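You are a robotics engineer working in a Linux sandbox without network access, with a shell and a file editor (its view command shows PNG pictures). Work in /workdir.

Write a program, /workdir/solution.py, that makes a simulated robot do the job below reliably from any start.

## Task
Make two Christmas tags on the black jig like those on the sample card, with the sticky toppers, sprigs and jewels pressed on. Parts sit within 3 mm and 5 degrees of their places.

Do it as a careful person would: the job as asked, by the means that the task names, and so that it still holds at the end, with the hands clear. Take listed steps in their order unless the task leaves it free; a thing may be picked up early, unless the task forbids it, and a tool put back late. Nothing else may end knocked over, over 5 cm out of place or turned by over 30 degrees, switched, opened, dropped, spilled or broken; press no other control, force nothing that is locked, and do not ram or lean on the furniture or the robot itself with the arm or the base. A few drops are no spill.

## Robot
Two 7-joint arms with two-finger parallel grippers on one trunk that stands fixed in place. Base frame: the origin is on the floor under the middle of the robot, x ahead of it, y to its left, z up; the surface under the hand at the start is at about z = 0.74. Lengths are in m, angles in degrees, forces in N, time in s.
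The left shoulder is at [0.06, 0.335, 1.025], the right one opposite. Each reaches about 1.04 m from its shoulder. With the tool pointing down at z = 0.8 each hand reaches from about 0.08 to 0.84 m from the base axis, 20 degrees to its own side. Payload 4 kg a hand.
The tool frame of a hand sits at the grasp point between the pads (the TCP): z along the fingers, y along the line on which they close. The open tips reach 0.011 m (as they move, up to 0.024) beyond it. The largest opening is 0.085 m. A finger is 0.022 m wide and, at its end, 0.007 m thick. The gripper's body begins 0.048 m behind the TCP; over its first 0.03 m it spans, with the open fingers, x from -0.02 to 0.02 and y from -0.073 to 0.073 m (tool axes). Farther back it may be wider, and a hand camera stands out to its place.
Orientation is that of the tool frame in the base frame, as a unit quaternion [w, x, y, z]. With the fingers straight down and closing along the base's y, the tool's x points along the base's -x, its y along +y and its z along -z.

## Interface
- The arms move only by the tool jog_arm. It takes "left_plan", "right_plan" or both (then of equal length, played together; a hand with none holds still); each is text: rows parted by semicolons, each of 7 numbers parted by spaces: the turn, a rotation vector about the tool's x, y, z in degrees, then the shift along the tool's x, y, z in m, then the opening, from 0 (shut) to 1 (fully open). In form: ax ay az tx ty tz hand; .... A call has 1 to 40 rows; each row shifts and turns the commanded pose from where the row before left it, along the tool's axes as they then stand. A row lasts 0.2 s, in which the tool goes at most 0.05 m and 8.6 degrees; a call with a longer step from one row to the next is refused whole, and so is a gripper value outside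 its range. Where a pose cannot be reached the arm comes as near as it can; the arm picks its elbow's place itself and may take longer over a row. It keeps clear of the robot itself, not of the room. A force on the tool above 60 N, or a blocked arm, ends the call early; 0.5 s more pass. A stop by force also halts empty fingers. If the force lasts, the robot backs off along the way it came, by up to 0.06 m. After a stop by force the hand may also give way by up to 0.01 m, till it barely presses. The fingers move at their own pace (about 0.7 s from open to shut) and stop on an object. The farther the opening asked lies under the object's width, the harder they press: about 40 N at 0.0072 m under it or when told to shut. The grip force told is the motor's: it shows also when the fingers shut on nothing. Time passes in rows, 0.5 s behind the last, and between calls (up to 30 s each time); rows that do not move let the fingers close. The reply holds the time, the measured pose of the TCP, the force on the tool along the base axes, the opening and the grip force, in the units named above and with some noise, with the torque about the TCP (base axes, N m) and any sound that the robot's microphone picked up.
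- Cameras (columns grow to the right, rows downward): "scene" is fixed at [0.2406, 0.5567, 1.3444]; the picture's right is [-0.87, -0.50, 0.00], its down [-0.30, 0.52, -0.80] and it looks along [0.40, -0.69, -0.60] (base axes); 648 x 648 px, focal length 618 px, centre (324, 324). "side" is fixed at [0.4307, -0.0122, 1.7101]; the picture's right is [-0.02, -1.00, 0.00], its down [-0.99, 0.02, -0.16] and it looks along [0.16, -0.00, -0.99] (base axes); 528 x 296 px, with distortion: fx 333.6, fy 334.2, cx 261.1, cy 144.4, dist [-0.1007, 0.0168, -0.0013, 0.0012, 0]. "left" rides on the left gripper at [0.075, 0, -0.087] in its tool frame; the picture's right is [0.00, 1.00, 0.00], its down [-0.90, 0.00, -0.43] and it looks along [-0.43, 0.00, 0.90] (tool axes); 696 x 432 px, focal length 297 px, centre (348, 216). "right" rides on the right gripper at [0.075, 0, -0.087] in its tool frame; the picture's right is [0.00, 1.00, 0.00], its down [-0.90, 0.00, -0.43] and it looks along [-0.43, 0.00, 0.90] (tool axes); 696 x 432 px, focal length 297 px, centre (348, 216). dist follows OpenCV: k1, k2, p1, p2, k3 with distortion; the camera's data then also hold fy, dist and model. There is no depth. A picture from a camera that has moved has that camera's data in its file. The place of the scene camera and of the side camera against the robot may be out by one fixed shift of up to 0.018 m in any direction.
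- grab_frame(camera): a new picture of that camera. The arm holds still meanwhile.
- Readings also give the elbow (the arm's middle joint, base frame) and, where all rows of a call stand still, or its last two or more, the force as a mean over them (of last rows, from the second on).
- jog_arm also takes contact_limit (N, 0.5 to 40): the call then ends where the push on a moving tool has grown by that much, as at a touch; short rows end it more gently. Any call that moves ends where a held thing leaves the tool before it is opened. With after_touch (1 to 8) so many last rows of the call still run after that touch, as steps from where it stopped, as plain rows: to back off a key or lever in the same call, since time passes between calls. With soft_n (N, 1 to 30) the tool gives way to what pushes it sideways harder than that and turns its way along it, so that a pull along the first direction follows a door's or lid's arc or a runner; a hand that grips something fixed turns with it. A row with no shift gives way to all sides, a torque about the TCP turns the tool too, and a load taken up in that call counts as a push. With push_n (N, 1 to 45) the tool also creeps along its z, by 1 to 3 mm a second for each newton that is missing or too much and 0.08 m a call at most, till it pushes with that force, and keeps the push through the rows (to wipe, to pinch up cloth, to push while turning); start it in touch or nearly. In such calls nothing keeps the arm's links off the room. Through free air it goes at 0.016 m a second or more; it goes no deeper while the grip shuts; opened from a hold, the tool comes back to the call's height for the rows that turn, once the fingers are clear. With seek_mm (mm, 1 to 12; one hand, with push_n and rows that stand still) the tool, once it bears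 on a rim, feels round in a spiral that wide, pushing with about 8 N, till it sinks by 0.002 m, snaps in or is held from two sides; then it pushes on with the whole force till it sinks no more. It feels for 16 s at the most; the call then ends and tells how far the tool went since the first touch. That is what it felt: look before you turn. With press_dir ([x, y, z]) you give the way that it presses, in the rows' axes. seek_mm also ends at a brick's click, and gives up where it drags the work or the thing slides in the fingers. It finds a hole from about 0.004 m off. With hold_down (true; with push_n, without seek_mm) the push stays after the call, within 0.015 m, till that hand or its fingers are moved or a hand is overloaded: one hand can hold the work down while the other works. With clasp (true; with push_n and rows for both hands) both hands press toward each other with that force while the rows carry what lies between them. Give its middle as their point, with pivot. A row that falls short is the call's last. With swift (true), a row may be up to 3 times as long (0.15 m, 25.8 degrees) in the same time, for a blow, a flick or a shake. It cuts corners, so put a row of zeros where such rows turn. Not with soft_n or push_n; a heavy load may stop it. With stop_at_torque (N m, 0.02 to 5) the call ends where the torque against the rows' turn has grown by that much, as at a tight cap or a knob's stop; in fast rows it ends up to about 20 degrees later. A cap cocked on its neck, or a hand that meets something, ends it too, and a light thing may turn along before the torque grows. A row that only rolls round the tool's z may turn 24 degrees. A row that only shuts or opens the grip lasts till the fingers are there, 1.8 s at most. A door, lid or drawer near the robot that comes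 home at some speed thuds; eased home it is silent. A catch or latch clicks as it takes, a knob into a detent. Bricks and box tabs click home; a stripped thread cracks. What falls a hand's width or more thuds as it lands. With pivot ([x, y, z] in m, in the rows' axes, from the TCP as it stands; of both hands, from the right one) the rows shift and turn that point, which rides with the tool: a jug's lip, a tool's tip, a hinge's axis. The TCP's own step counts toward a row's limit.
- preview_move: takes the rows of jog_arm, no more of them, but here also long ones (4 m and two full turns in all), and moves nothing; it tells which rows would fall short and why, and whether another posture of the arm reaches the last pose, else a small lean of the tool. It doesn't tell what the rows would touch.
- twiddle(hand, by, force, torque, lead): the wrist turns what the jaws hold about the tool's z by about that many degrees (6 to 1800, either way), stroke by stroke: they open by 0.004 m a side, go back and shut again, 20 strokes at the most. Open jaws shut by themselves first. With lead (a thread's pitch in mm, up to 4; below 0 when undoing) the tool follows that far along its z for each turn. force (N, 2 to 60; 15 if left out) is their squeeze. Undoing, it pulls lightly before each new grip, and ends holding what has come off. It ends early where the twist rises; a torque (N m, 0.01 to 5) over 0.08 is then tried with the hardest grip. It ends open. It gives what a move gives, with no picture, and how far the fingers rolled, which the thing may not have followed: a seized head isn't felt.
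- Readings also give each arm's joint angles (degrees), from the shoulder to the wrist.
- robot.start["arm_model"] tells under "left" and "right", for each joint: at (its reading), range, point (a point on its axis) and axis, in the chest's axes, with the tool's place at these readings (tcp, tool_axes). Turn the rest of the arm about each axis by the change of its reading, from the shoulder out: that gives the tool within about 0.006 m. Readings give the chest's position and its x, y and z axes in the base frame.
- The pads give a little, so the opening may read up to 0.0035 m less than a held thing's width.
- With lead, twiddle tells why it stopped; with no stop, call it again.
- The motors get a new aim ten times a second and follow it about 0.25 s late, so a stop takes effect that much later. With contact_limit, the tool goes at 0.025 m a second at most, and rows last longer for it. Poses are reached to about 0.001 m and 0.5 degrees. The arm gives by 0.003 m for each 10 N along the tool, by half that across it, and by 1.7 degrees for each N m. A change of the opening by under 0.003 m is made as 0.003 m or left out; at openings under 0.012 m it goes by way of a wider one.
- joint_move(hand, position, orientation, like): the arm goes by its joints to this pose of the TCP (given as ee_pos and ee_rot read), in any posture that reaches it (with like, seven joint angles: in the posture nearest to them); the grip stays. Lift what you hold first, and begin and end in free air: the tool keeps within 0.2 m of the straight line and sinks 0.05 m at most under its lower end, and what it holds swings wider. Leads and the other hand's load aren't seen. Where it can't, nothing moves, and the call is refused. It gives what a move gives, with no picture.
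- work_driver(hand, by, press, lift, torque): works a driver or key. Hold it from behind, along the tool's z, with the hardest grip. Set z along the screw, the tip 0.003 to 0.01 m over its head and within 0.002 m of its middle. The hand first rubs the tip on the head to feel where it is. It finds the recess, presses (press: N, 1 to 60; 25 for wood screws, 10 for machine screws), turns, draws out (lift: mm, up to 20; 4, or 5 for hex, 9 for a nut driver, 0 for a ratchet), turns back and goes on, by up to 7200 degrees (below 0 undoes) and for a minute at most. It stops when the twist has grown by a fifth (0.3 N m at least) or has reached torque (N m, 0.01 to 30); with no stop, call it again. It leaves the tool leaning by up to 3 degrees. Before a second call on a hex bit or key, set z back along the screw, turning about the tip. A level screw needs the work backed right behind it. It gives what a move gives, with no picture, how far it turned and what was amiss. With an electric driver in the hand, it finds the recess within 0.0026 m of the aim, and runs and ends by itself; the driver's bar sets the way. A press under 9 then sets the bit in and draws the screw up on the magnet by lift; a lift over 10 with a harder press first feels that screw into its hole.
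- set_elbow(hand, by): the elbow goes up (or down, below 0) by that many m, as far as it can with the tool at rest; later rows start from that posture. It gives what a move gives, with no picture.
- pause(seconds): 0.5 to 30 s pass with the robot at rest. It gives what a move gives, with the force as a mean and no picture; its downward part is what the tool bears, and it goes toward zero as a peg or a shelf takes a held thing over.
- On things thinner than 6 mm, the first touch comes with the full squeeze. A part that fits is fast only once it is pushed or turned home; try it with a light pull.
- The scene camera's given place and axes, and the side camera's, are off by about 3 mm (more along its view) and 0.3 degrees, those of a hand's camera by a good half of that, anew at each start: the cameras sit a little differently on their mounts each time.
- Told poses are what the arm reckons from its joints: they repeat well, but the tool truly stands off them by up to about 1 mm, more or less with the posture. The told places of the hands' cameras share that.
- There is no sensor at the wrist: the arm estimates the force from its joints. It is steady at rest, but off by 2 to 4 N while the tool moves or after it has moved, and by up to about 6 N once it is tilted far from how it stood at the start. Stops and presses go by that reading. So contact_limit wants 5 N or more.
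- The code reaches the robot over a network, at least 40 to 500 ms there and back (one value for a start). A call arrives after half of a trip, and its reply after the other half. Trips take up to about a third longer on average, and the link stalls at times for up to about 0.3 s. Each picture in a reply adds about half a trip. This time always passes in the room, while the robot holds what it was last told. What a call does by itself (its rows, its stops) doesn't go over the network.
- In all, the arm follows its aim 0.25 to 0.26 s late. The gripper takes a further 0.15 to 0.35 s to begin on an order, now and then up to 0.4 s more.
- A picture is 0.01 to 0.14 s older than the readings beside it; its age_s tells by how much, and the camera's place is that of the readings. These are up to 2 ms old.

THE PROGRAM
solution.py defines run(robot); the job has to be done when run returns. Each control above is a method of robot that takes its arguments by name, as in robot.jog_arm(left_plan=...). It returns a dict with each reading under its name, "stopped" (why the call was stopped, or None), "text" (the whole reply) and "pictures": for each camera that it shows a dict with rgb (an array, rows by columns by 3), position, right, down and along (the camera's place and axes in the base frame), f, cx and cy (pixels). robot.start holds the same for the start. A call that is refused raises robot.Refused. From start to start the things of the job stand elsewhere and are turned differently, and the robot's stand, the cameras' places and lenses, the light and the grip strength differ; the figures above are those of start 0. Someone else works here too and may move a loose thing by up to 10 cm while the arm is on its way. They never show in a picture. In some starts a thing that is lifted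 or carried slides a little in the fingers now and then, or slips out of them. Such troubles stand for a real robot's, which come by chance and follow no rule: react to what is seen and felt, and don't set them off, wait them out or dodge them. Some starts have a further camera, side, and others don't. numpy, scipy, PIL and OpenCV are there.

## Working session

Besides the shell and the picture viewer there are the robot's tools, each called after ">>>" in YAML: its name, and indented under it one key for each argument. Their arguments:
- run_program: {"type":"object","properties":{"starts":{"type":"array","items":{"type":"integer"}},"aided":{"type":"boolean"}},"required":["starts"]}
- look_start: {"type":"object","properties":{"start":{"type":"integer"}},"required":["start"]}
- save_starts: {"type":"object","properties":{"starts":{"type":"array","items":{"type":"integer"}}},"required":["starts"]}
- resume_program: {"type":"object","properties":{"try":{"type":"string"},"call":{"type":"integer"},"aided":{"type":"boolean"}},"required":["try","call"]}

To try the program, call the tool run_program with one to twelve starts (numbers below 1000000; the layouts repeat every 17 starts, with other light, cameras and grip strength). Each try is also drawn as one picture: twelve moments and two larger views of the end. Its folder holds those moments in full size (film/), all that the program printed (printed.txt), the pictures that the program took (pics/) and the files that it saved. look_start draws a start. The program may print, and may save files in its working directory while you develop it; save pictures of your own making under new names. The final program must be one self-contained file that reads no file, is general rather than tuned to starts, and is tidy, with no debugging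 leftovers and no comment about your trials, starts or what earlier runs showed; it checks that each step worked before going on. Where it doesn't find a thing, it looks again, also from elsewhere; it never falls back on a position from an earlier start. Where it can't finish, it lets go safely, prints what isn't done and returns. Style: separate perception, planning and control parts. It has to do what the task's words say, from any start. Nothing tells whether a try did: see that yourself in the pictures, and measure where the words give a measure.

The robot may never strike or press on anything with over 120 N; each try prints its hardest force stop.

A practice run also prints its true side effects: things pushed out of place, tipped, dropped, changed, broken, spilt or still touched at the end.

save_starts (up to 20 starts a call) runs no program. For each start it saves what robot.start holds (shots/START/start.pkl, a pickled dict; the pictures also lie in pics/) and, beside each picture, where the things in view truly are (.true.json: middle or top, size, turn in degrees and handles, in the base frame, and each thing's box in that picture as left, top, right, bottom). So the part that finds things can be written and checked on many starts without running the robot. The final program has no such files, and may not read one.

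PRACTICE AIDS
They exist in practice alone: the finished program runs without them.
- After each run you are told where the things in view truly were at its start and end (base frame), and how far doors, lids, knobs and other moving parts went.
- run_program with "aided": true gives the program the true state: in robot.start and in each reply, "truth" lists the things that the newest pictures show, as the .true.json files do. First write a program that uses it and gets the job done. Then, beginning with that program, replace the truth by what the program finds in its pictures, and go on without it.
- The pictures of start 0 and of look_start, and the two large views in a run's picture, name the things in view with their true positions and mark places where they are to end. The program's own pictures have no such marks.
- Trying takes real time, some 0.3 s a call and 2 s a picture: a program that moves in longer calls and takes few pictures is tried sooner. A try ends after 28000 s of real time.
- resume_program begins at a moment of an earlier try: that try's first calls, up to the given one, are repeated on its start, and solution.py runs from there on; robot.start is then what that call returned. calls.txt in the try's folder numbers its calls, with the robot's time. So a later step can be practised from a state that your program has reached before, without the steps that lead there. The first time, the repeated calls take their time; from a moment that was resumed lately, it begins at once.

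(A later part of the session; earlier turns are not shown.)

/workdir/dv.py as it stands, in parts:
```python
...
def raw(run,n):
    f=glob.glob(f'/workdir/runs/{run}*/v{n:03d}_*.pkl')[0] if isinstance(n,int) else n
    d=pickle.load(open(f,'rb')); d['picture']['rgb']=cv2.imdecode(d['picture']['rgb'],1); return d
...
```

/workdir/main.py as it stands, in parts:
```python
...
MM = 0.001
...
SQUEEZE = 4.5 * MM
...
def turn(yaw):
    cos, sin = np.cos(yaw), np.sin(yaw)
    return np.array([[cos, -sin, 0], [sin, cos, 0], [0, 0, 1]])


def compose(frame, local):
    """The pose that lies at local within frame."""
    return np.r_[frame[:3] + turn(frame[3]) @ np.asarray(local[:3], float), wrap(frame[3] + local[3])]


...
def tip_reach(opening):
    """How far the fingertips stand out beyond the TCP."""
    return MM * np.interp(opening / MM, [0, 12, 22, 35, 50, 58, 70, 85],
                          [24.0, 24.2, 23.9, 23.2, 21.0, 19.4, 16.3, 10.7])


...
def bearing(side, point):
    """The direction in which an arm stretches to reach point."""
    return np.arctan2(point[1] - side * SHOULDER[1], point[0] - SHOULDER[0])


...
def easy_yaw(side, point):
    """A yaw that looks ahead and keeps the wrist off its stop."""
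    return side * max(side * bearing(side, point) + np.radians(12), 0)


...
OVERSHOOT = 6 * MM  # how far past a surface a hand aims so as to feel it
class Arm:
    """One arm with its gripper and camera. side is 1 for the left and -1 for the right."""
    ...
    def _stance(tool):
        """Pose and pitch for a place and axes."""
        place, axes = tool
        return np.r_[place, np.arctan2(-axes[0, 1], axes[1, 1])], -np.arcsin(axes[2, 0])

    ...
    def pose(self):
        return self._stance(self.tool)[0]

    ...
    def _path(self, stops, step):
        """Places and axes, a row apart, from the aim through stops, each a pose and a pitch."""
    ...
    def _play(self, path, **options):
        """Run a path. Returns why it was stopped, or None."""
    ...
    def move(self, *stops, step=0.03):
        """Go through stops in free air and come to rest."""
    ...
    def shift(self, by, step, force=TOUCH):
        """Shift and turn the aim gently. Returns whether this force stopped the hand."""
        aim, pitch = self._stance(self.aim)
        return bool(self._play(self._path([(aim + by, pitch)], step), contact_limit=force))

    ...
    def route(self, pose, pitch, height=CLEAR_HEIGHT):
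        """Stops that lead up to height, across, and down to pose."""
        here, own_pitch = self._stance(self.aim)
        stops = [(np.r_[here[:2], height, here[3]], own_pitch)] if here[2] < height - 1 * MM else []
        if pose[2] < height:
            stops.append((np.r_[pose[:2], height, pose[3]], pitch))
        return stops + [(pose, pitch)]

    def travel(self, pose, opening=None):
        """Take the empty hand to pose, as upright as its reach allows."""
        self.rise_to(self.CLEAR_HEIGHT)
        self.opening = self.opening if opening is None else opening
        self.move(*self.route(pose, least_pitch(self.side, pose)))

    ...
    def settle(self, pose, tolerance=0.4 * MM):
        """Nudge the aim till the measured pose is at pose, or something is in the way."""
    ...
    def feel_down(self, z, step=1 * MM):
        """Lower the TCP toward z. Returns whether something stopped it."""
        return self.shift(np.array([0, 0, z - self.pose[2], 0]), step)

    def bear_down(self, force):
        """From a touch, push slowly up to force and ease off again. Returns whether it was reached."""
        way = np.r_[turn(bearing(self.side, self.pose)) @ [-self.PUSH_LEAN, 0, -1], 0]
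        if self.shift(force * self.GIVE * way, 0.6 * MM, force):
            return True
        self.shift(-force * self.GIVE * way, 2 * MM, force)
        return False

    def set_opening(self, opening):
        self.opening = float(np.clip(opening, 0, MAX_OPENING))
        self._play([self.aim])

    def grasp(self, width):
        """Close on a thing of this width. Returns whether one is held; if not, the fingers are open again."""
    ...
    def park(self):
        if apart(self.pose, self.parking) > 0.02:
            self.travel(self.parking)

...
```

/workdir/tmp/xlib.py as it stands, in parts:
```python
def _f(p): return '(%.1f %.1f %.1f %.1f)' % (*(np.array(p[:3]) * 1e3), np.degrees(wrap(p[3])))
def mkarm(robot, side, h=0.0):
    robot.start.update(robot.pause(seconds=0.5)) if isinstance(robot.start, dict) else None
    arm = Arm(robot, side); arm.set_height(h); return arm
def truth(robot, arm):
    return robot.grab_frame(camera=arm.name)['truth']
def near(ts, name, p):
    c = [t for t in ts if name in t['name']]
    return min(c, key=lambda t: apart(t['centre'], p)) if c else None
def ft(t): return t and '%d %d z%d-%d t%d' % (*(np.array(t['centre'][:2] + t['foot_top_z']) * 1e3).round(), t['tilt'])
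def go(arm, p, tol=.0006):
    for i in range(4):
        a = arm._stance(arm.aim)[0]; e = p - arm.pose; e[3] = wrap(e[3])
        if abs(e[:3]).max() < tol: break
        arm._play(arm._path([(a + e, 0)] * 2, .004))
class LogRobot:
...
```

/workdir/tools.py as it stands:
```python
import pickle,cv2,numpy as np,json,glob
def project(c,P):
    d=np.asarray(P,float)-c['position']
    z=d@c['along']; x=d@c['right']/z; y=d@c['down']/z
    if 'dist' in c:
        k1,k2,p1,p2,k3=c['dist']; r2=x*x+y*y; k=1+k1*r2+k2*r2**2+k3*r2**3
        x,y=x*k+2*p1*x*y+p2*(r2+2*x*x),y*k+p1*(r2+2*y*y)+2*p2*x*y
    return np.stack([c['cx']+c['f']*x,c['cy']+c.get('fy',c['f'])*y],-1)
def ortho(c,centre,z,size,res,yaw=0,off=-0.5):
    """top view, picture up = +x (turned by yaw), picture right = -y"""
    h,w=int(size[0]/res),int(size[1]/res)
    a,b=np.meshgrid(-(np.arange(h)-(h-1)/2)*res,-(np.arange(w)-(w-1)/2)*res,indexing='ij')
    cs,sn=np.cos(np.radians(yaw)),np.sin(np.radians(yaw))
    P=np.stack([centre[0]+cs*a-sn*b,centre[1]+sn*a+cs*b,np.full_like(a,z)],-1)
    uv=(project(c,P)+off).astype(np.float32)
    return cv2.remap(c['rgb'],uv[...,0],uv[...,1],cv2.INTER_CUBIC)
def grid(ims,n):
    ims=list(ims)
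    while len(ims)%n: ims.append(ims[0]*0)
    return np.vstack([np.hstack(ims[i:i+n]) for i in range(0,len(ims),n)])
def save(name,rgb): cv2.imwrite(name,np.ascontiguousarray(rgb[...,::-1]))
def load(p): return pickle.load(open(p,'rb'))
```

```bash
cd /workdir && sed -n '/^10[5-9] /,/^12[6-9] /p' runs/022_start1/log.txt | cut -c1-150
```

```text
105 196.4 right 5 G [0.0, 0.0, 9.5] [0.5747, -0.1887, 0.7846] F [-0.2, -1.3, -0.6] w 0.0463 0.1 
106 197.2 right 1 G [-0.0, -0.1, -0.5] [0.5749, -0.1887, 0.7851] F [-0.3, -1.4, -0.7] w 0.0463 0.1 
107 198.3 right 1 - [0.0, 0.0, 0.0] [0.5747, -0.1884, 0.7849] F [-0.6, -1.3, -0.5] w 0.0408 19.6 
108 201.4 right 12 - [-67.7, 163.6, -6.6] [0.631, -0.0208, 0.7907] F [-0.9, -0.7, 0.5] w 0.0408 19.7 
110 202.3 right 1 G [-0.1, 0.0, 1.3] [0.6311, -0.0208, 0.7902] F [-0.6, -1.3, -0.5] w 0.0408 19.8 
111 203.1 right 1 G [0.0, 0.0, 0.6] [0.6309, -0.0205, 0.7888] F [-0.8, -1.8, -0.4] w 0.0408 19.6 
112 203.8 right 1 G [-0.1, -0.2, -0.4] [0.631, -0.0209, 0.7899] F [-0.2, -1.3, -0.1] w 0.0408 19.9 
113 204.6 right 1 G [-0.1, 0.1, 0.4] [0.6311, -0.0209, 0.7898] F [-0.2, -1.2, -0.1] w 0.0408 19.4 
114 205.8 right 3 G [0.0, 0.0, 5.9] [0.6308, -0.0211, 0.7827] F [-1.4, -1.9, 0.5] w 0.0408 19.8 
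115 207.9 right 8 G [0.0, 0.0, 7.8] [0.6313, -0.0207, 0.7807] F [-1.2, -0.9, 0.2] w 0.0408 19.3 stopped in row 8 (right hand): the force on the tool c
117 211.4 right 29 G [1.7, -0.9, 16.9] [0.6314, -0.0204, 0.7803] F [-0.8, -0.3, 1.9] w 0.0408 19.7 stopped in row 14 (right hand): the force on the to
118 212.9 right 1 - [0.0, 0.0, 0.0] [0.6314, -0.0204, 0.7803] F [-0.8, -0.2, 1.3] w 0.0444 0.1 
119 214.3 right 4 - [-0.1, 0.0, -44.2] [0.6311, -0.0213, 0.8244] F [-2.2, -0.3, 0.1] w 0.0444 0.1 
120 215.8 right 2 - [-21.6, 3.8, 0.0] [0.6525, -0.017, 0.8242] F [-0.5, -0.9, -0.2] w 0.0852 0.1 
122 220.2 right 17 - [101.8, -410.4, -175.0] [0.4193, -0.3801, 0.9998] F [-0.5, -0.2, -0.1] w 0.0852 0.0 
123 223.2 left 12 - [32.7, -282.9, 110.0] [0.6627, 0.215, 0.8894] F [0.1, -0.8, 0.8] w 0.0852 0.0 
126 230.3 left 5 - [48.2, 50.1, 60.8] [0.6125, 0.1675, 0.8296] F [1.3, -0.4, 1.3] w 0.0852 0.0 
```

```bash
cd /workdir && sed -n '112,124p' runs/022_start1/calls.txt | cut -c1-140; grep calib runs/022_start1/printed.txt; ls runs/022_start1 | head -8; ./py - <<'EOF'
import sys; sys.path.insert(0,'/workdir')
from dv import *
for n in range(28,31):
    d=raw('022_start1',n); print(n,d['who'],d['call'],[t for t in d['truth'] if 'gold joy' in t['name']][:1])
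EOF
```

```text
112 203.8 s jog_arm
113 204.6 s jog_arm
114 205.8 s jog_arm
115 207.9 s jog_arm
116 207.9 s grab_frame
117 211.4 s jog_arm
118 212.9 s jog_arm
119 214.3 s jog_arm
120 215.8 s jog_arm
121 215.8 s grab_frame
122 220.2 s jog_arm
123 223.2 s jog_arm
124 223.2 s grab_frame
calib right h -0.5 mount [ 1.3 -0.6  2.8] gains [0.94 1.01 1.06] jig (624.4 26.2 740.0 0.1) t 41.3
calib left h 0.8 mount [ 2.3 -1.2  2.2] gains [0.93 1.   1.07] jig (624.8 26.0 740.0 0.2) t 79.0
calls.txt
film
film.png
log.txt
pics
printed.txt
solution.py
tasks.pkl
28 sight_in_hand 109 [{'name': 'gold joy topper', 'centre': [0.622, -0.018, 0.77], 'size': [0.049, 0.051, 0.005], 'yaw': -90.0, 'tilt': 0, 'foot_top_z': [0.768, 0.773]}]
29 sight_in_hand 116 [{'name': 'gold joy topper', 'centre': [0.622, -0.018, 0.761], 'size': [0.049, 0.051, 0.005], 'yaw': -90.0, 'tilt': 0, 'foot_top_z': [0.758, 0.763]}]
30 place_views 121 [{'name': 'gold joy topper', 'centre': [0.622, -0.018, 0.76], 'size': [0.049, 0.051, 0.005], 'yaw': -89.0, 'tilt': 0, 'foot_top_z': [0.758, 0.763]}]
```

```bash
cd /workdir && cat > tmp/x8.py <<'EOF'
def run(robot):
    robot = LogRobot(robot)
    arm = mkarm(robot, -1, -0.0005)
    arm.opening = .0395 - SQUEEZE; arm.held_width = arm.width
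    home = arm.pose
    def lifted(label):
        arm._play(arm._path([(arm._stance(arm.aim)[0] + [0, 0, .004, 0], 0)], .001) ); arm._play([arm.aim])
        ts = truth(robot, arm); print(label, 'top', ft(near(ts, 'gold joy', home)), '| tag', ft(near(ts, 'burgundy tag', home)), arm.reading['right_wrist_force'])
    def brk():
        a = arm._stance(arm.aim)[0]
        for dy in (.002, .004, .006):
            arm._play(arm._path([(a + [0, dy, 0, 0], 0)] * 2, .001))
            ts = truth(robot, arm); t = near(ts, 'burgundy tag', home); print('     drag', dy, _f(arm.pose - home), ft(t), arm.reading['right_wrist_force'])
            if t['foot_top_z'][1] < .7585: break
        go(arm, home + [0, 0, .004, 0])
    lifted('after run press'); brk()
    for force in (None, 13, 13, 13, None, 13, 13):
        arm.feel_down(home[2] - OVERSHOOT)
        if force: arm.bear_down(force)
        lifted('press %s clear %.1f' % (force, (arm.tip_height - .758) * 1e3)); brk()
EOF
cat main.py tmp/xlib.py tmp/x8.py > solution.py
```

```text
(no output)
```

>>> resume_program:
  try: "022_start1"
  call: 117
  aided: true

```text
start 1: the program ran to its end; ended at 311 s after 88 calls; force stops 0; side effects: joy gold is still touched; picture: runs/023_start1/film.png
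truly, at the start (base frame, m): thick rainbow tag middle [0.689, 0.242, 0.763], turned -90.0 degrees; white joy topper middle [0.539, 0.209, 0.765], turned -90.0 degrees; fir sprig middle [0.724, 0.171, 0.765], turned -90.0 degrees; berry sprig middle [0.669, 0.17, 0.765], turned -90.0 degrees; silver jewel middle [0.614, 0.169, 0.765], turned -90.0 degrees; thick burgundy tag middle [0.719, -0.196, 0.763], turned -81.0 degrees; gold joy topper middle [0.565, -0.188, 0.765], turned -81.0 degrees; gold jewel middle [0.741, -0.118, 0.765], turned -81.0 degrees; gold jewel middle [0.687, -0.127, 0.765], turned -81.0 degrees; gold jewel middle [0.633, -0.136, 0.765], turned -81.0 degrees; rainbow trimmings board middle [0.624, 0.209, 0.751], turned -90.0 degrees; burgundy trimmings board middle [0.649, -0.174, 0.751], turned -81.0 degrees; letter s block middle [0.595, -0.29, 0.752], turned -85.0 degrees; red album page middle [0.609, 0.38, 0.757], turned -90.0 degrees; letter r block middle [0.595, -0.355, 0.752], turned -88.0 degrees; letter x block middle [0.675, -0.29, 0.752], turned -93.0 degrees
truly, at the end (base frame, m): thick rainbow tag middle [0.625, 0.069, 0.757], turned -90.0 degrees; white joy topper middle [0.539, 0.209, 0.765], turned -90.0 degrees; fir sprig middle [0.724, 0.171, 0.765], turned -90.0 degrees; berry sprig middle [0.669, 0.17, 0.765], turned -90.0 degrees; silver jewel middle [0.614, 0.169, 0.765], turned -90.0 degrees; thick burgundy tag middle [0.625, -0.018, 0.757], turned -90.0 degrees; gold joy topper middle [0.622, -0.017, 0.765], turned -89.0 degrees; gold jewel middle [0.687, -0.127, 0.765], turned -81.0 degrees; gold jewel middle [0.633, -0.136, 0.765], turned -81.0 degrees; burgundy trimmings board middle [0.649, -0.174,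 0.751], turned -81.0 degrees; sample card middle [0.785, 0.025, 0.745], turned -90.0 degrees; rainbow trimmings board middle [0.624, 0.209, 0.751], turned -90.0 degrees; letter s block middle [0.595, -0.29, 0.752], turned -85.0 degrees; letter x block middle [0.675, -0.29, 0.752], turned -93.0 degrees; letter e block middle [0.755, -0.29, 0.752], turned -95.0 degrees; red album page middle [0.609, 0.38, 0.757], turned -90.0 degrees
after run press top 622 -18 z762-767 t0 | tag 625 -17 z756-758 t0 [-0.4, -0.3, -0.4]
     drag 0.002 (-0.4 0.9 3.8 0.0) 625 -17 z756-758 t0 [-1.2, -1.3, -0.1]
press None clear 0.6 top 623 -17 z758-763 t0 | tag 625 -17 z756-758 t0 [-1.9, -0.3, 3.3]
     drag 0.002 (1.1 0.9 0.1 -0.1) 624 -17 z756-758 t0 [-1.7, -1.3, 3.1]
press 13 clear 0.4 top 622 -18 z761-767 t1 | tag 624 -18 z756-758 t0 [-0.5, -0.5, -0.5]
     drag 0.002 (0.0 2.0 3.6 0.0) 624 -18 z756-758 t0 [-0.7, -0.5, -1.3]
press 13 clear 0.4 top 622 -17 z762-767 t0 | tag 624 -18 z760-763 t0 [-0.6, -1.0, -1.0]
     drag 0.002 (0.7 1.3 3.6 -0.0) 625 -17 z760-762 t0 [-0.5, -3.2, 0.4]
     drag 0.004 (0.6 1.6 3.8 -0.1) 625 -16 z760-762 t0 [-1.8, -5.8, 0.8]
     drag 0.006 (0.6 1.8 4.0 0.0) 625 -16 z760-763 t0 [-3.2, -7.9, 1.8]
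press 13 clear 0.3 top 622 -17 z762-767 t0 | tag 624 -18 z760-762 t0 [-1.5, -0.5, -1.4]
     drag 0.002 (0.3 1.7 3.4 0.0) 625 -17 z760-762 t0 [-1.4, -1.4, -1.1]
     drag 0.004 (0.1 4.2 3.5 0.0) 625 -18 z756-758 t0 [-0.5, -1.5, -0.2]
press None clear 0.3 top 622 -17 z762-767 t0 | tag 625 -17 z756-758 t0 [0.4, -1.0, 0.1]
     drag 0.002 (0.0 1.8 3.4 0.0) 625 -17 z756-758 t0 [-1.7, -1.3, -0.7]
press 13 clear 0.5 top 622 -17 z762-767 t0 | tag 625 -18 z760-762 t0 [-0.8, -0.8, 0.6]
     drag 0.002 (0.3 1.4 4.0 0.0) 625 -17 z760-762 t0 [-1.5, -2.8, 0.9]
     drag 0.004 (0.4 1.7 4.2 0.0) 625 -16 z760-763 t0 [-2.0, -5.5, 1.8]
     drag 0.006 (0.5 1.8 4.3 0.0) 625 -16 z760-763 t1 [-4.1, -9.0, 4.0]
press 13 clear 0.2 top 622 -18 z762-767 t0 | tag 624 -18 z760-762 t0 [-1.3, -0.8, -0.4]
     drag 0.002 (0.4 1.4 3.8 0.0) 625 -17 z760-762 t0 [-1.2, -3.7, 0.9]
     drag 0.004 (0.4 1.5 3.9 0.1) 625 -17 z760-763 t1 [-1.6, -6.5, 0.5]
     drag 0.006 (0.5 1.6 3.9 0.1) 625 -16 z760-763 t1 [-2.9, -8.3, 1.1]
```

```bash
cd /workdir && cat > tmp/x9.py <<'EOF'
def trial(robot, arm, home, name, width, how, clear=.0015, squeeze=SQUEEZE):
    F = lambda: np.array(arm.reading[arm.name + '_wrist_force'])
    arm.held_width = None; arm.set_opening(width + .004)
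    arm.feel_down(arm.pose[2] - .008); floor = arm.pose[2]
    go(arm, np.r_[home[:2], floor + clear, home[3]], .0004)
    arm.set_opening(width - squeeze); z0 = arm.pose[2]; f0 = F()
    way = np.r_[turn(bearing(arm.side, arm.pose)) @ [-arm.PUSH_LEAN, 0, -1], 0]
    if how[0] == 'limit':
        arm.shift(.02 * way, how[2] * MM, how[1]); info = ''
    else:
        a = arm._stance(arm.aim)[0]; path = arm._path([(a + how[1] * MM * way, 0)], .002)
        arm._play(path + path[-1:] * how[2]); info = 'F %s' % (F() - f0).round(1)
        arm._play(arm._path([(a, 0)], .002) ); arm._play([arm.aim])
    slip = z0 - arm.pose[2]
    go(arm, arm.pose + [0, 0, .001, 0], .0005)
    a = arm._stance(arm.aim)[0]; p0 = arm.pose; f0 = F(); peak = 0
    for k in range(1, 22):
        arm._play(arm._path([(a + [0, .002 * k, 0, 0], 0)], .002))
        f = -(F() - f0)[1]; peak = max(peak, f)
        if arm.pose[1] - p0[1] > .0028 and f < max(3, peak - 3): break
    print(how, info, 'clear %.1f slip %.1f' % ((z0 - floor) * 1e3, slip * 1e3), 'shear %.1f' % peak, 'k', k, 'dy %.1f' % ((arm.pose - p0)[1] * 1e3))
    go(arm, np.r_[home[:2], floor + clear + .001, home[3]])
def run(robot):
    robot = LogRobot(robot)
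    arm = mkarm(robot, -1, -0.0005)
    arm.opening = .0395 - SQUEEZE; home = arm.pose
    for how in [('limit', 6, 1), ('limit', 9, .6), ('limit', 13, .6), ('rows', 3, 10), ('rows', 5, 0), ('rows', 5, 10), ('rows', 8, 0), ('rows', 8, 10), ('rows', 11, 0), ('rows', 11, 10), ('limit', 13, .6), ('limit', 6, 1)]:
        trial(robot, arm, home, 'gold joy', .0405, how)
EOF
cat main.py tmp/xlib.py tmp/x9.py > solution.py
```

```text
(no output)
```

>>> resume_program:
  try: "022_start1"
  call: 117

```text
start 1: the program ran to its end; ended at 447 s after 198 calls; force stops 0; side effects: joy gold is still touched; picture: runs/024_start1/film.png
truly, at the start (base frame, m): thick rainbow tag middle [0.689, 0.242, 0.763], turned -90.0 degrees; white joy topper middle [0.539, 0.209, 0.765], turned -90.0 degrees; fir sprig middle [0.724, 0.171, 0.765], turned -90.0 degrees; berry sprig middle [0.669, 0.17, 0.765], turned -90.0 degrees; silver jewel middle [0.614, 0.169, 0.765], turned -90.0 degrees; thick burgundy tag middle [0.719, -0.196, 0.763], turned -81.0 degrees; gold joy topper middle [0.565, -0.188, 0.765], turned -81.0 degrees; gold jewel middle [0.741, -0.118, 0.765], turned -81.0 degrees; gold jewel middle [0.687, -0.127, 0.765], turned -81.0 degrees; gold jewel middle [0.633, -0.136, 0.765], turned -81.0 degrees; rainbow trimmings board middle [0.624, 0.209, 0.751], turned -90.0 degrees; burgundy trimmings board middle [0.649, -0.174, 0.751], turned -81.0 degrees; letter s block middle [0.595, -0.29, 0.752], turned -85.0 degrees; red album page middle [0.609, 0.38, 0.757], turned -90.0 degrees; letter r block middle [0.595, -0.355, 0.752], turned -88.0 degrees; letter x block middle [0.675, -0.29, 0.752], turned -93.0 degrees
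truly, at the end (base frame, m): thick rainbow tag middle [0.625, 0.069, 0.757], turned -90.0 degrees; white joy topper middle [0.539, 0.209, 0.765], turned -90.0 degrees; fir sprig middle [0.724, 0.171, 0.765], turned -90.0 degrees; berry sprig middle [0.669, 0.17, 0.765], turned -90.0 degrees; silver jewel middle [0.614, 0.169, 0.765], turned -90.0 degrees; thick burgundy tag middle [0.625, -0.019, 0.757], turned -90.0 degrees; gold joy topper middle [0.62, -0.019, 0.761], turned -85.0 degrees; gold jewel middle [0.633, -0.136, 0.765], turned -81.0 degrees; burgundy trimmings board middle [0.649, -0.174, 0.751], turned -81.0 degrees; sample card middle [0.785, 0.025, 0.745], turned -90.0 degrees; rainbow trimmings board middle [0.624, 0.209, 0.751], turned -90.0 degrees; letter s block middle [0.595, -0.29, 0.752], turned -85.0 degrees; letter x block middle [0.675, -0.29, 0.752], turned -93.0 degrees; letter e block middle [0.755, -0.29, 0.752], turned -95.0 degrees; red album page middle [0.609, 0.38, 0.757], turned -90.0 degrees; joy tag leaflet middle [0.961, 0.042, 0.873], turned -90.0 degrees
('limit', 6, 1)  clear 2.0 slip 0.0 shear 2.4 k 2 dy 4.0
('limit', 9, 0.6)  clear 2.0 slip 0.1 shear 2.2 k 2 dy 4.0
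('limit', 13, 0.6)  clear 1.8 slip 0.1 shear 18.8 k 9 dy 18.1
('rows', 3, 10) F [0.2 0.5 4.1] clear 2.3 slip 0.0 shear 11.6 k 6 dy 11.7
('rows', 5, 0) F [-0.8 -0.6  6.6] clear 1.6 slip 0.0 shear 0.0 k 2 dy 4.4
('rows', 5, 10) F [-1.8 -1.5  6.8] clear 1.3 slip 0.1 shear 8.6 k 4 dy 7.4
('rows', 8, 0) F [-2.9 -2.  11.4] clear 2.1 slip 0.0 shear 15.8 k 7 dy 13.8
('rows', 8, 10) F [-2.7 -1.7 11.1] clear 1.3 slip 0.0 shear 13.4 k 6 dy 12.3
('rows', 11, 0) F [-2.8 -1.8 14.8] clear 1.8 slip 0.0 shear 13.0 k 6 dy 11.6
('rows', 11, 10) F [-4.1 -2.3 15.3] clear 1.5 slip 0.0 shear 1.4 k 2 dy 4.3
('limit', 13, 0.6)  clear 1.3 slip 0.1 shear 0.4 k 2 dy 4.5
('limit', 6, 1)  clear 1.8 slip 0.0 shear 7.8 k 4 dy 7.8
```

```bash
cd /workdir && cat > tmp/x10.py <<'EOF'
def F(arm): return np.array(arm.reading[arm.name + '_wrist_force'])
def regrip(arm, home, width, floor, clear=.0015):
    arm.held_width = None; arm.set_opening(width + .005)
    go(arm, np.r_[home[:2], floor + clear, home[3]], .0005)
    arm.set_opening(width - SQUEEZE)
def shear(arm, sign):
    a = arm._stance(arm.aim)[0]; p0 = arm.pose; f0 = F(arm); peak = 0
    for k in range(1, 22):
        arm._play(arm._path([(a + [0, sign * .0015 * k, 0, 0], 0)], .002))
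        f = -sign * (F(arm) - f0)[1]; peak = max(peak, f)
        if sign * (arm.pose[1] - p0[1]) > .0028 and f < max(3, peak - 3): break
    return peak
def run(robot):
    robot = LogRobot(robot)
    arm = mkarm(robot, -1, -0.0005); width = .0405
    arm.opening = .0395 - SQUEEZE; home = arm.pose
    arm.set_opening(width + .004); arm.feel_down(arm.pose[2] - .008); floor = arm.pose[2]
    for n, kind in enumerate('ABABABABABABABAB'):
        regrip(arm, home, width, floor)
        if kind == 'A':
            arm.bear_down(13); info = ''
        else:
            arm.set_opening(width + .005); go(arm, home + [0, 0, .012, 0], .002); arm.set_opening(0)
            top = np.r_[home[0] - .008, home[1] + .003, .758 + .0054 + .024, home[3]]
            go(arm, top + [0, 0, .003, 0], .001); arm.bear_down(10); info = 'z %.1f' % ((arm.pose[2] - top[2]) * 1e3)
            go(arm, top + [0, 0, .003, 0], .002); arm.set_opening(width + .005); go(arm, home + [0, 0, .008, 0], .001)
            regrip(arm, home, width, floor)
        s = shear(arm, 1 if n % 4 < 2 else -1)
        go(arm, np.r_[home[:2], floor + .003, home[3]])
        print(kind, info, 'shear %.1f' % s, 'w %.1f' % (arm.width * 1e3))
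EOF
cat main.py tmp/xlib.py tmp/x10.py > solution.py
```

```text
(no output)
```

>>> resume_program:
  try: "022_start1"
  call: 117

```text
start 1: the program ran to its end; ended at 565 s after 294 calls; force stops 0; side effects: joy gold is still touched; picture: runs/025_start1/film.png
truly, at the start (base frame, m): thick rainbow tag middle [0.689, 0.242, 0.763], turned -90.0 degrees; white joy topper middle [0.539, 0.209, 0.765], turned -90.0 degrees; fir sprig middle [0.724, 0.171, 0.765], turned -90.0 degrees; berry sprig middle [0.669, 0.17, 0.765], turned -90.0 degrees; silver jewel middle [0.614, 0.169, 0.765], turned -90.0 degrees; thick burgundy tag middle [0.719, -0.196, 0.763], turned -81.0 degrees; gold joy topper middle [0.565, -0.188, 0.765], turned -81.0 degrees; gold jewel middle [0.741, -0.118, 0.765], turned -81.0 degrees; gold jewel middle [0.687, -0.127, 0.765], turned -81.0 degrees; gold jewel middle [0.633, -0.136, 0.765], turned -81.0 degrees; rainbow trimmings board middle [0.624, 0.209, 0.751], turned -90.0 degrees; burgundy trimmings board middle [0.649, -0.174, 0.751], turned -81.0 degrees; letter s block middle [0.595, -0.29, 0.752], turned -85.0 degrees; red album page middle [0.609, 0.38, 0.757], turned -90.0 degrees; letter r block middle [0.595, -0.355, 0.752], turned -88.0 degrees; letter x block middle [0.675, -0.29, 0.752], turned -93.0 degrees
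truly, at the end (base frame, m): thick rainbow tag middle [0.625, 0.069, 0.757], turned -90.0 degrees; white joy topper middle [0.539, 0.209, 0.765], turned -90.0 degrees; fir sprig middle [0.724, 0.171, 0.765], turned -90.0 degrees; berry sprig middle [0.669, 0.17, 0.765], turned -90.0 degrees; silver jewel middle [0.614, 0.169, 0.765], turned -90.0 degrees; thick burgundy tag middle [0.625, -0.019, 0.757], turned -90.0 degrees; gold joy topper middle [0.619, -0.02, 0.762], turned -82.0 degrees; gold jewel middle [0.633, -0.136, 0.765], turned -81.0 degrees; burgundy trimmings board middle [0.649, -0.174, 0.751], turned -81.0 degrees; sample card middle [0.785, 0.025, 0.745], turned -90.0 degrees; rainbow trimmings board middle [0.624, 0.209, 0.751], turned -90.0 degrees; letter s block middle [0.595, -0.29, 0.752], turned -85.0 degrees; letter x block middle [0.675, -0.29, 0.752], turned -93.0 degrees; letter e block middle [0.755, -0.29, 0.752], turned -95.0 degrees; red album page middle [0.609, 0.38, 0.757], turned -90.0 degrees; joy tag leaflet middle [0.961, 0.042, 0.873], turned -90.0 degrees
A  shear 1.0 w 40.8
B z -0.5 shear 0.7 w 40.8
A  shear 0.6 w 40.8
B z -0.5 shear 1.2 w 40.8
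A  shear 18.0 w 40.8
B z -0.5 shear 1.3 w 40.8
A  shear 2.1 w 40.8
B z -0.3 shear 1.1 w 40.8
A  shear 22.3 w 40.8
B z -0.3 shear 17.1 w 40.8
A  shear 2.1 w 40.8
B z -0.1 shear 0.7 w 40.8
A  shear 21.5 w 40.3
B z -0.7 shear 2.2 w 40.3
A  shear 0.4 w 40.3
B z -0.5 shear 1.4 w 40.3
```

```bash
cd /workdir && grep -il "sound\|hear" runs/02[345]_start1/log.txt; awk '{print $NF}' runs/025_start1/log.txt | sort | uniq -c | sort -rn | head -3; cat > tmp/blib.py <<'EOF'
def F(arm): return np.array(arm.reading[arm.name + '_wrist_force'])
def aimp(arm): return arm._stance(arm.aim)[0]
def rows(arm, by, step, hold=0):
    path = arm._path([(aimp(arm) + by, 0)], step); arm._play(path + path[-1:] * hold)
def pick(robot, arm, name, near_to, width, mid=0.):
    arm.travel(np.r_[near_to[0] - .02, near_to[1], .86, 0], width + .007)
    t = near(truth(robot, arm), name, near_to)
    p = np.r_[t['centre'][:2], .762 + .0013 + tip_reach(width), np.radians(t['yaw'] + 90)]; p = compose(p, [mid, 0, 0, 0])
    arm.move((p + [0, 0, .012, 0], 0)); go(arm, p + [0, 0, .008, 0]); go(arm, p); arm.set_opening(width - SQUEEZE)
    rows(arm, np.array([0, 0, .02, 0]), .01)
def lifts(robot, arm, home, tagname):
    """Lift 3.5 mm and tell whether the tag comes along."""
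    go(arm, np.r_[arm.pose[:2], arm.pose[2] + .0035, arm.pose[3]], .001)
    t = near(truth(robot, arm), tagname, home)
    return t['foot_top_z'][1] > .7592
def unbond(robot, arm, home, tagname):
    for sign in (1, -1, 1):
        go(arm, np.r_[home[:2], arm.pose[2] - .0025, home[3]], .001)
        a = aimp(arm); p0 = arm.pose; f0 = F(arm); peak = 0
        for k in range(1, 22):
            arm._play(arm._path([(a + [0, sign * .0015 * k, 0, 0], 0)], .002))
            f = -sign * (F(arm) - f0)[1]; peak = max(peak, f)
            if sign * (arm.pose[1] - p0[1]) > .0028 and f < max(3, peak - 3): break
        go(arm, np.r_[home[:2], arm.pose[2], home[3]], .001)
        if not lifts(robot, arm, home, tagname): return peak
    return -1
def reseat(arm, home, width, z):
    """Drop the part from just above the tag and grip it again."""
    go(arm, np.r_[home[:2], z + .0006, home[3]], .0005); arm.set_opening(width + .003)
    go(arm, np.r_[home[:2], z, home[3]], .0005); arm.set_opening(width - SQUEEZE)
def way(arm): return np.r_[turn(bearing(arm.side, arm.pose)) @ [-arm.PUSH_LEAN, 0, -1], 0]
EOF
cat > tmp/x11.py <<'EOF'
def run(robot):
    robot = LogRobot(robot)
    arm = mkarm(robot, -1, -0.0005); left = Arm(robot, 1); left.park(); width = .0118
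    pick(robot, arm, 'gold jewel', (.633, -.136), width)
    z = .758 + .0014 + tip_reach(width); home = np.array([.625, -.017, z, 0])
    arm.move((home + [0, 0, .015, 0], 0)); go(arm, home + [0, 0, .004, 0])
    for depth, dwell, back in [(d, w, b) for w, b in ((10, .5), (1, 3), (10, 3)) for d in (0, 1.5, 2.5, 4, 6, 9)]:
        reseat(arm, home, width, z); f0 = F(arm); z0 = arm.pose[2]
        if depth:
            rows(arm, depth * MM * way(arm), .001, dwell); f = F(arm) - f0
            rows(arm, -depth * MM * way(arm), back * MM, 1)
        else: f = f0 * 0
        z1 = arm.pose[2]
        ok = lifts(robot, arm, home, 'burgundy tag')
        print('depth', depth, 'dwell', dwell, 'back', back, 'F', f.round(1), 'clear %.1f %.1f' % ((z0 - z) * 1e3 + 1.4, (z1 - z) * 1e3 + 1.4), 'BOND %.1f' % unbond(robot, arm, home, 'burgundy tag') if ok else '-')
EOF
cat main.py tmp/xlib.py tmp/blib.py tmp/x11.py > solution.py
```

```text
    293 []
```

>>> resume_program:
  try: "022_start1"
  call: 92
  aided: true

```text
start 1: the program ran to its end; ended at 497 s after 301 calls; force stops 0; side effects: joy stone c is still touched; picture: runs/026_start1/film.png
truly, at the start (base frame, m): thick rainbow tag middle [0.689, 0.242, 0.763], turned -90.0 degrees; white joy topper middle [0.539, 0.209, 0.765], turned -90.0 degrees; fir sprig middle [0.724, 0.171, 0.765], turned -90.0 degrees; berry sprig middle [0.669, 0.17, 0.765], turned -90.0 degrees; silver jewel middle [0.614, 0.169, 0.765], turned -90.0 degrees; thick burgundy tag middle [0.719, -0.196, 0.763], turned -81.0 degrees; gold joy topper middle [0.565, -0.188, 0.765], turned -81.0 degrees; gold jewel middle [0.741, -0.118, 0.765], turned -81.0 degrees; gold jewel middle [0.687, -0.127, 0.765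], turned -81.0 degrees; gold jewel middle [0.633, -0.136, 0.765], turned -81.0 degrees; rainbow trimmings board middle [0.624, 0.209, 0.751], turned -90.0 degrees; burgundy trimmings board middle [0.649, -0.174, 0.751], turned -81.0 degrees; letter s block middle [0.595, -0.29, 0.752], turned -85.0 degrees; red album page middle [0.609, 0.38, 0.757], turned -90.0 degrees; letter r block middle [0.595, -0.355, 0.752], turned -88.0 degrees; letter x block middle [0.675, -0.29, 0.752], turned -93.0 degrees
truly, at the end (base frame, m): thick rainbow tag middle [0.625, 0.069, 0.757], turned -90.0 degrees; white joy topper middle [0.539, 0.209, 0.765], turned -90.0 degrees; fir sprig middle [0.724, 0.171, 0.765], turned -90.0 degrees; berry sprig middle [0.669, 0.17, 0.765], turned -90.0 degrees; silver jewel middle [0.614, 0.169, 0.765], turned -90.0 degrees; thick burgundy tag middle [0.626, -0.017, 0.757], turned -90.0 degrees; gold joy topper middle [0.566, -0.189, 0.765], turned -80.0 degrees; gold jewel middle [0.741, -0.119, 0.765], turned -80.0 degrees; gold jewel middle [0.687, -0.128, 0.765], turned -80.0 degrees; gold jewel middle [0.625, -0.018, 0.766], turned -76.0 degrees; burgundy trimmings board middle [0.649, -0.175, 0.751], turned -80.0 degrees; sample card middle [0.785, 0.025, 0.745], turned -90.0 degrees; rainbow trimmings board middle [0.624, 0.209, 0.751], turned -90.0 degrees; letter s block middle [0.595, -0.29, 0.752], turned -85.0 degrees; letter x block middle [0.675, -0.29, 0.752], turned -93.0 degrees; letter e block middle [0.755, -0.29, 0.752], turned -95.0 degrees
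depth 0 dwell 10 back 0.5 F [ 0. -0.  0.] clear 1.3 1.3 BOND 0.1
depth 1.5 dwell 10 back 0.5 F [-0.9 -0.4  3.6] clear 1.8 1.6 BOND 12.7
depth 2.5 dwell 10 back 0.5 F [ 0.  -0.7  3.5] clear 1.8 1.5 BOND 6.7
depth 4 dwell 10 back 0.5 F [-0.4 -1.   4.4] clear 1.8 1.6 BOND 0.0
depth 6 dwell 10 back 0.5 F [-3.1 -2.3  8.9] clear 0.9 1.6 BOND 0.0
depth 9 dwell 10 back 0.5 F [-2.8 -2.  12.4] clear 2.2 2.2 BOND 0.0
depth 0 dwell 1 back 3 F [-0. -0.  0.] clear 0.3 0.3 BOND 0.0
depth 1.5 dwell 1 back 3 F [0.4 0.1 2.3] clear 1.7 1.6 BOND 1.5
depth 2.5 dwell 1 back 3 F [-0.3  0.   2.5] clear 1.3 1.5 BOND 0.1
depth 4 dwell 1 back 3 F [-1.6 -1.1  4.2] clear 1.7 1.4 BOND 3.8
depth 6 dwell 1 back 3 F [-1.8 -0.5  8.3] clear 1.4 1.3 BOND 1.4
depth 9 dwell 1 back 3 F [-3.9 -2.4 13.7] clear 1.1 1.0 BOND 0.8
depth 0 dwell 10 back 3 F [-0. -0.  0.] clear 1.0 1.0 -
depth 1.5 dwell 10 back 3 F [1.3 0.4 2.5] clear 2.1 2.0 -
depth 2.5 dwell 10 back 3 F [-1.3 -1.   3.3] clear 1.2 1.8 BOND 2.3
depth 4 dwell 10 back 3 F [-0.2 -0.4  5. ] clear 1.2 1.2 BOND 1.8
depth 6 dwell 10 back 3 F [-2.3 -1.8  8.4] clear 1.7 1.3 BOND 4.8
depth 9 dwell 10 back 3 F [-2.5 -2.6 12.3] clear 1.2 1.2 BOND 13.8
```

```bash
cd /workdir && cat > tmp/x12.py <<'EOF'
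def run(robot):
    robot = LogRobot(robot)
    arm = mkarm(robot, -1, -0.0005); width = .0405; arm.opening = .0395 - SQUEEZE
    z = .758 + .0016 + tip_reach(width); home = np.r_[arm.pose[:2], z, arm.pose[3]]
    for how in [('rows', 4), ('rows', 9), ('limit', 13), ('limit', 6)] * 5:
        reseat(arm, home, width, z); f0 = F(arm); z0 = arm.pose[2]
        if how[0] == 'rows':
            rows(arm, how[1] * MM * way(arm), .001, 4); f = F(arm) - f0
            rows(arm, -how[1] * MM * way(arm), 1 * MM, 1)
        else:
            arm.bear_down(how[1]); f = F(arm) - f0
        z1 = arm.pose[2]
        ok = lifts(robot, arm, home, 'burgundy tag')
        print(how, 'F', f.round(1), 'clear %.1f %.1f' % ((z0 - z) * 1e3 + 1.6, (z1 - z) * 1e3 + 1.6), 'BOND %.1f' % unbond(robot, arm, home, 'burgundy tag') if ok else '-')
EOF
cat main.py tmp/xlib.py tmp/blib.py tmp/x12.py > solution.py
```

```text
(no output)
```

>>> resume_program:
  try: "022_start1"
  call: 117
  aided: true

```text
start 1: the program ran to its end; ended at 539 s after 312 calls; force stops 0; side effects: joy gold is still touched; picture: runs/027_start1/film.png
truly, at the start (base frame, m): thick rainbow tag middle [0.689, 0.242, 0.763], turned -90.0 degrees; white joy topper middle [0.539, 0.209, 0.765], turned -90.0 degrees; fir sprig middle [0.724, 0.171, 0.765], turned -90.0 degrees; berry sprig middle [0.669, 0.17, 0.765], turned -90.0 degrees; silver jewel middle [0.614, 0.169, 0.765], turned -90.0 degrees; thick burgundy tag middle [0.719, -0.196, 0.763], turned -81.0 degrees; gold joy topper middle [0.565, -0.188, 0.765], turned -81.0 degrees; gold jewel middle [0.741, -0.118, 0.765], turned -81.0 degrees; gold jewel middle [0.687, -0.127, 0.765], turned -81.0 degrees; gold jewel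 middle [0.633, -0.136, 0.765], turned -81.0 degrees; rainbow trimmings board middle [0.624, 0.209, 0.751], turned -90.0 degrees; burgundy trimmings board middle [0.649, -0.174, 0.751], turned -81.0 degrees; letter s block middle [0.595, -0.29, 0.752], turned -85.0 degrees; red album page middle [0.609, 0.38, 0.757], turned -90.0 degrees; letter r block middle [0.595, -0.355, 0.752], turned -88.0 degrees; letter x block middle [0.675, -0.29, 0.752], turned -93.0 degrees
truly, at the end (base frame, m): thick rainbow tag middle [0.625, 0.069, 0.757], turned -90.0 degrees; white joy topper middle [0.539, 0.209, 0.765], turned -90.0 degrees; fir sprig middle [0.724, 0.171, 0.765], turned -90.0 degrees; berry sprig middle [0.669, 0.17, 0.765], turned -90.0 degrees; silver jewel middle [0.614, 0.169, 0.765], turned -90.0 degrees; thick burgundy tag middle [0.626, -0.017, 0.757], turned -90.0 degrees; gold joy topper middle [0.617, -0.017, 0.765], turned -90.0 degrees; gold jewel middle [0.687, -0.127, 0.765], turned -81.0 degrees; gold jewel middle [0.633, -0.136, 0.765], turned -81.0 degrees; burgundy trimmings board middle [0.649, -0.174, 0.751], turned -81.0 degrees; sample card middle [0.785, 0.025, 0.745], turned -90.0 degrees; rainbow trimmings board middle [0.624, 0.209, 0.751], turned -90.0 degrees; letter s block middle [0.595, -0.29, 0.752], turned -85.0 degrees; letter x block middle [0.675, -0.29, 0.752], turned -93.0 degrees; letter e block middle [0.755, -0.29, 0.752], turned -95.0 degrees; red album page middle [0.609, 0.38, 0.757], turned -90.0 degrees
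('rows', 4) F [ 0.5 -1.4  5.4] clear 1.7 1.7 BOND 10.2
('rows', 9) F [-3.  -2.9 11.5] clear 2.1 2.0 BOND 9.2
('limit', 13) F [-0.8 -0.5  0.8] clear 1.6 1.5 BOND 0.0
('limit', 6) F [0.  0.  0.4] clear 1.4 1.5 BOND 7.7
('rows', 4) F [-0.8 -0.5  5.5] clear 1.7 1.7 BOND 12.7
('rows', 9) F [-3.1 -3.3 12.5] clear 1.4 1.3 BOND 0.0
('limit', 13) F [-0.1 -0.3  0.4] clear 2.1 2.0 BOND 0.0
('limit', 6) F [ 0.1  0.3 -0.1] clear 1.6 1.6 BOND 2.3
('rows', 4) F [-2.3 -1.4  6.3] clear 2.0 2.0 BOND 6.3
('rows', 9) F [-2.4 -3.1 12.7] clear 1.3 1.2 BOND 0.0
('limit', 13) F [-0.7  0.1  0.3] clear 1.9 1.8 -
('limit', 6) F [-0.1  0.4  0.3] clear 1.9 1.9 BOND 1.3
('rows', 4) F [-0.8 -0.6  5.6] clear 1.6 1.6 BOND 1.7
('rows', 9) F [-3.6 -2.3 12.9] clear 1.5 1.6 BOND 0.6
('limit', 13) F [-0.3 -0.6  0.9] clear 1.8 1.7 -
('limit', 6) F [-0.2 -0.3  0.3] clear 1.9 1.9 BOND 2.2
('rows', 4) F [-0.1 -0.9  5.2] clear 2.3 2.4 BOND 15.4
('rows', 9) F [-3.3 -2.  12.7] clear 1.3 1.3 BOND 0.8
('limit', 13) F [-0.5 -0.5  0.2] clear 1.7 1.7 -
('limit', 6) F [-0.6  0.2 -1. ] clear 2.0 2.0 BOND 8.6
```

```bash
cd /workdir && cat > tmp/x13.py <<'EOF'
def run(robot):
    robot = LogRobot(robot)
    arm = mkarm(robot, -1, -0.0005); width = .0405; arm.opening = .0395 - SQUEEZE
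    z = .758 + .0016 + tip_reach(width); home = np.r_[arm.pose[:2], z, arm.pose[3]]
    res = {}
    for depth, lean in [(9, .25), (9, .4), (6, .25), (4, .25)] * 5:
        arm.PUSH_LEAN = lean
        reseat(arm, home, width, z); f0 = F(arm); p0 = arm.pose; w = way(arm)
        rows(arm, depth * MM * w, .001, 5); f = F(arm) - f0; d = (arm.pose - p0)[:3] * 1e3; m = arm.reading['right_moment']
        rows(arm, -depth * MM * w, .7 * MM, 1)
        ok = lifts(robot, arm, home, 'burgundy tag')
        res.setdefault((depth, lean), []).append((f, d, unbond(robot, arm, home, 'burgundy tag') if ok else -9))
    for k, v in res.items(): print(k, 'F', np.mean([x[0] for x in v], 0).round(1), np.std([x[0] for x in v], 0).round(1), 'moved', np.mean([x[1] for x in v], 0).round(1), 'shear', [round(float(x[2]), 1) for x in v])
EOF
cat main.py tmp/xlib.py tmp/blib.py tmp/x13.py > solution.py
```

```text
(no output)
```

>>> resume_program:
  try: "022_start1"
  call: 117
  aided: true

```text
start 1: the program ran to its end; ended at 505 s after 229 calls; force stops 0; side effects: joy gold is still touched; picture: runs/028_start1/film.png
truly, at the start (base frame, m): thick rainbow tag middle [0.689, 0.242, 0.763], turned -90.0 degrees; white joy topper middle [0.539, 0.209, 0.765], turned -90.0 degrees; fir sprig middle [0.724, 0.171, 0.765], turned -90.0 degrees; berry sprig middle [0.669, 0.17, 0.765], turned -90.0 degrees; silver jewel middle [0.614, 0.169, 0.765], turned -90.0 degrees; thick burgundy tag middle [0.719, -0.196, 0.763], turned -81.0 degrees; gold joy topper middle [0.565, -0.188, 0.765], turned -81.0 degrees; gold jewel middle [0.741, -0.118, 0.765], turned -81.0 degrees; gold jewel middle [0.687, -0.127, 0.765], turned -81.0 degrees; gold jewel middle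 [0.633, -0.136, 0.765], turned -81.0 degrees; rainbow trimmings board middle [0.624, 0.209, 0.751], turned -90.0 degrees; burgundy trimmings board middle [0.649, -0.174, 0.751], turned -81.0 degrees; letter s block middle [0.595, -0.29, 0.752], turned -85.0 degrees; red album page middle [0.609, 0.38, 0.757], turned -90.0 degrees; letter r block middle [0.595, -0.355, 0.752], turned -88.0 degrees; letter x block middle [0.675, -0.29, 0.752], turned -93.0 degrees
truly, at the end (base frame, m): thick rainbow tag middle [0.625, 0.069, 0.757], turned -90.0 degrees; white joy topper middle [0.539, 0.209, 0.765], turned -90.0 degrees; fir sprig middle [0.724, 0.171, 0.765], turned -90.0 degrees; berry sprig middle [0.669, 0.17, 0.765], turned -90.0 degrees; silver jewel middle [0.614, 0.169, 0.765], turned -90.0 degrees; thick burgundy tag middle [0.626, -0.017, 0.757], turned -90.0 degrees; gold joy topper middle [0.623, -0.018, 0.765], turned -88.0 degrees; gold jewel middle [0.687, -0.127, 0.765], turned -81.0 degrees; gold jewel middle [0.633, -0.136, 0.765], turned -81.0 degrees; burgundy trimmings board middle [0.649, -0.174, 0.751], turned -81.0 degrees; sample card middle [0.785, 0.025, 0.745], turned -90.0 degrees; rainbow trimmings board middle [0.624, 0.209, 0.751], turned -90.0 degrees; letter s block middle [0.595, -0.29, 0.752], turned -85.0 degrees; letter x block middle [0.675, -0.29, 0.752], turned -93.0 degrees; letter e block middle [0.755, -0.29, 0.752], turned -95.0 degrees; red album page middle [0.609, 0.38, 0.757], turned -90.0 degrees
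(9, 0.25) F [-1.4 -1.  12.1] [0.2 0.1 0.2] moved [-0.1  0.2 -0.2] shear [-9.0, -9.0, -9.0, -9.0, -9.0]
(9, 0.4) F [ 1.7  1.3 10.8] [0.8 0.8 0.5] moved [-0.3 -0.  -0.2] shear [-9.0, -9.0, -9.0, -9.0, 0.0]
(6, 0.25) F [0.2 0.1 8.1] [0.2 0.3 0.2] moved [-0.   0.1 -0.1] shear [-9.0, -9.0, -9.0, -9.0, 8.4]
(4, 0.25) F [-0.6 -0.4  5.7] [0.1 0.1 0.1] moved [ 0.   0.1 -0. ] shear [-9.0, -9.0, -9.0, 0.0, 7.2]
```

```bash
cd /workdir && cat > tmp/tlib.py <<'EOF'
KEYS = {'gold joy': .0054, 'gold jewel': .0065, 'white joy': .0054, 'berry': .005, 'fir sprig': .005, 'silver jewel': .0065}
def on_tag(robot, arm, y):
    ts = truth(robot, arm); tag = near(ts, 'thick', arm.pose if y is None else (.625, y))
    return tag, [t for t in ts if any(k in t['name'] for k in KEYS) and np.linalg.norm(np.array(t['centre']) - tag['centre']) < .05]
def key(t): return [k for k in KEYS if k in t['name']][0]
def label(tag, t): return '%s@%d' % (key(t)[:7], round(1e3 * np.linalg.norm(np.array(t['centre'][:2]) - tag['centre'][:2])))
def tilt(robot, arm, tag, parts):
    side = arm.side; tcp = np.r_[tag['centre'][:2], .756 - .005 + tip_reach(.058), np.radians(tag['yaw'] + 90)]
    arm.travel(tcp + [0, 0, .03, 0], .064); arm.feel_down(tcp[2], step=.003); arm.settle(tcp, .0007); arm.grasp(.058)
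    arm.move((tcp + [0, 0, .02, 0], 0), step=.004)
    arm.move((np.array([.55, side * .2, .95, 0]), 0), (np.array([.62, side * .2, .95, 0]), np.radians(80)), step=.02)
    arm.reading = robot.pause(seconds=1)
    ts = truth(robot, arm); t2 = near(ts, 'thick', arm.pose)
    after = [t for t in ts if any(k in t['name'] for k in KEYS) and np.linalg.norm(np.array(t['centre']) - t2['centre']) < .05]
    d = lambda a, b: np.linalg.norm(np.array(a['centre']) - b['centre'])
    print('KEPT %d of %d' % (len(after), len(parts)), 'lost', [label(tag, p) for p in parts if not any(a['name'] == p['name'] and abs(d(a, t2) - d(p, tag)) < .0022 for a in after)])
    arm.move((np.array([.42, side * .3, .95, 0]), 0), step=.03)
def top_press(robot, arm, t, depth, dwell=5):
    top = np.r_[t['centre'][:2], .758 + KEYS[key(t)] + .024, 0]; top[3] = easy_yaw(arm.side, top)
    arm.opening = 0; arm.move(*arm.route(top + [0, 0, .004, 0], 0, .80)); go(arm, top + [0, 0, .002, 0]); f0 = F(arm)
    rows(arm, np.array([0, 0, top[2] - arm.pose[2], 0]), .001)
    w = way(arm); rows(arm, depth * MM * w, .001, dwell); f = F(arm) - f0
    rows(arm, -depth * MM * w, .001); rows(arm, np.array([0, 0, .004, 0]), .002, 1)
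    u = near(truth(robot, arm), t['name'], t['centre'])
    stuck = u['foot_top_z'][0] > .7595 or u['tilt'] > 2
    print('  ', key(t), 'F', f.round(1), 'STUCK' if stuck else '')
    return stuck
EOF
cat > tmp/x14.py <<'EOF'
def run(robot):
    robot = LogRobot(robot)
    arms = {-1: mkarm(robot, -1, -0.0005), 1: mkarm(robot, 1, 0.0008)}
    for side, y in ((-1, -.017), (1, .069)):
        arm = arms[side]; arm.PUSH_LEAN = .28
        arm.travel(np.array([.64, y, .86, 0])); tag, parts = on_tag(robot, arm, y)
        for t in parts: top_press(robot, arm, t, 9)
        tilt(robot, arm, tag, parts)
EOF
cat main.py tmp/xlib.py tmp/blib.py tmp/tlib.py tmp/x14.py > solution.py
```

```text
(no output)
```

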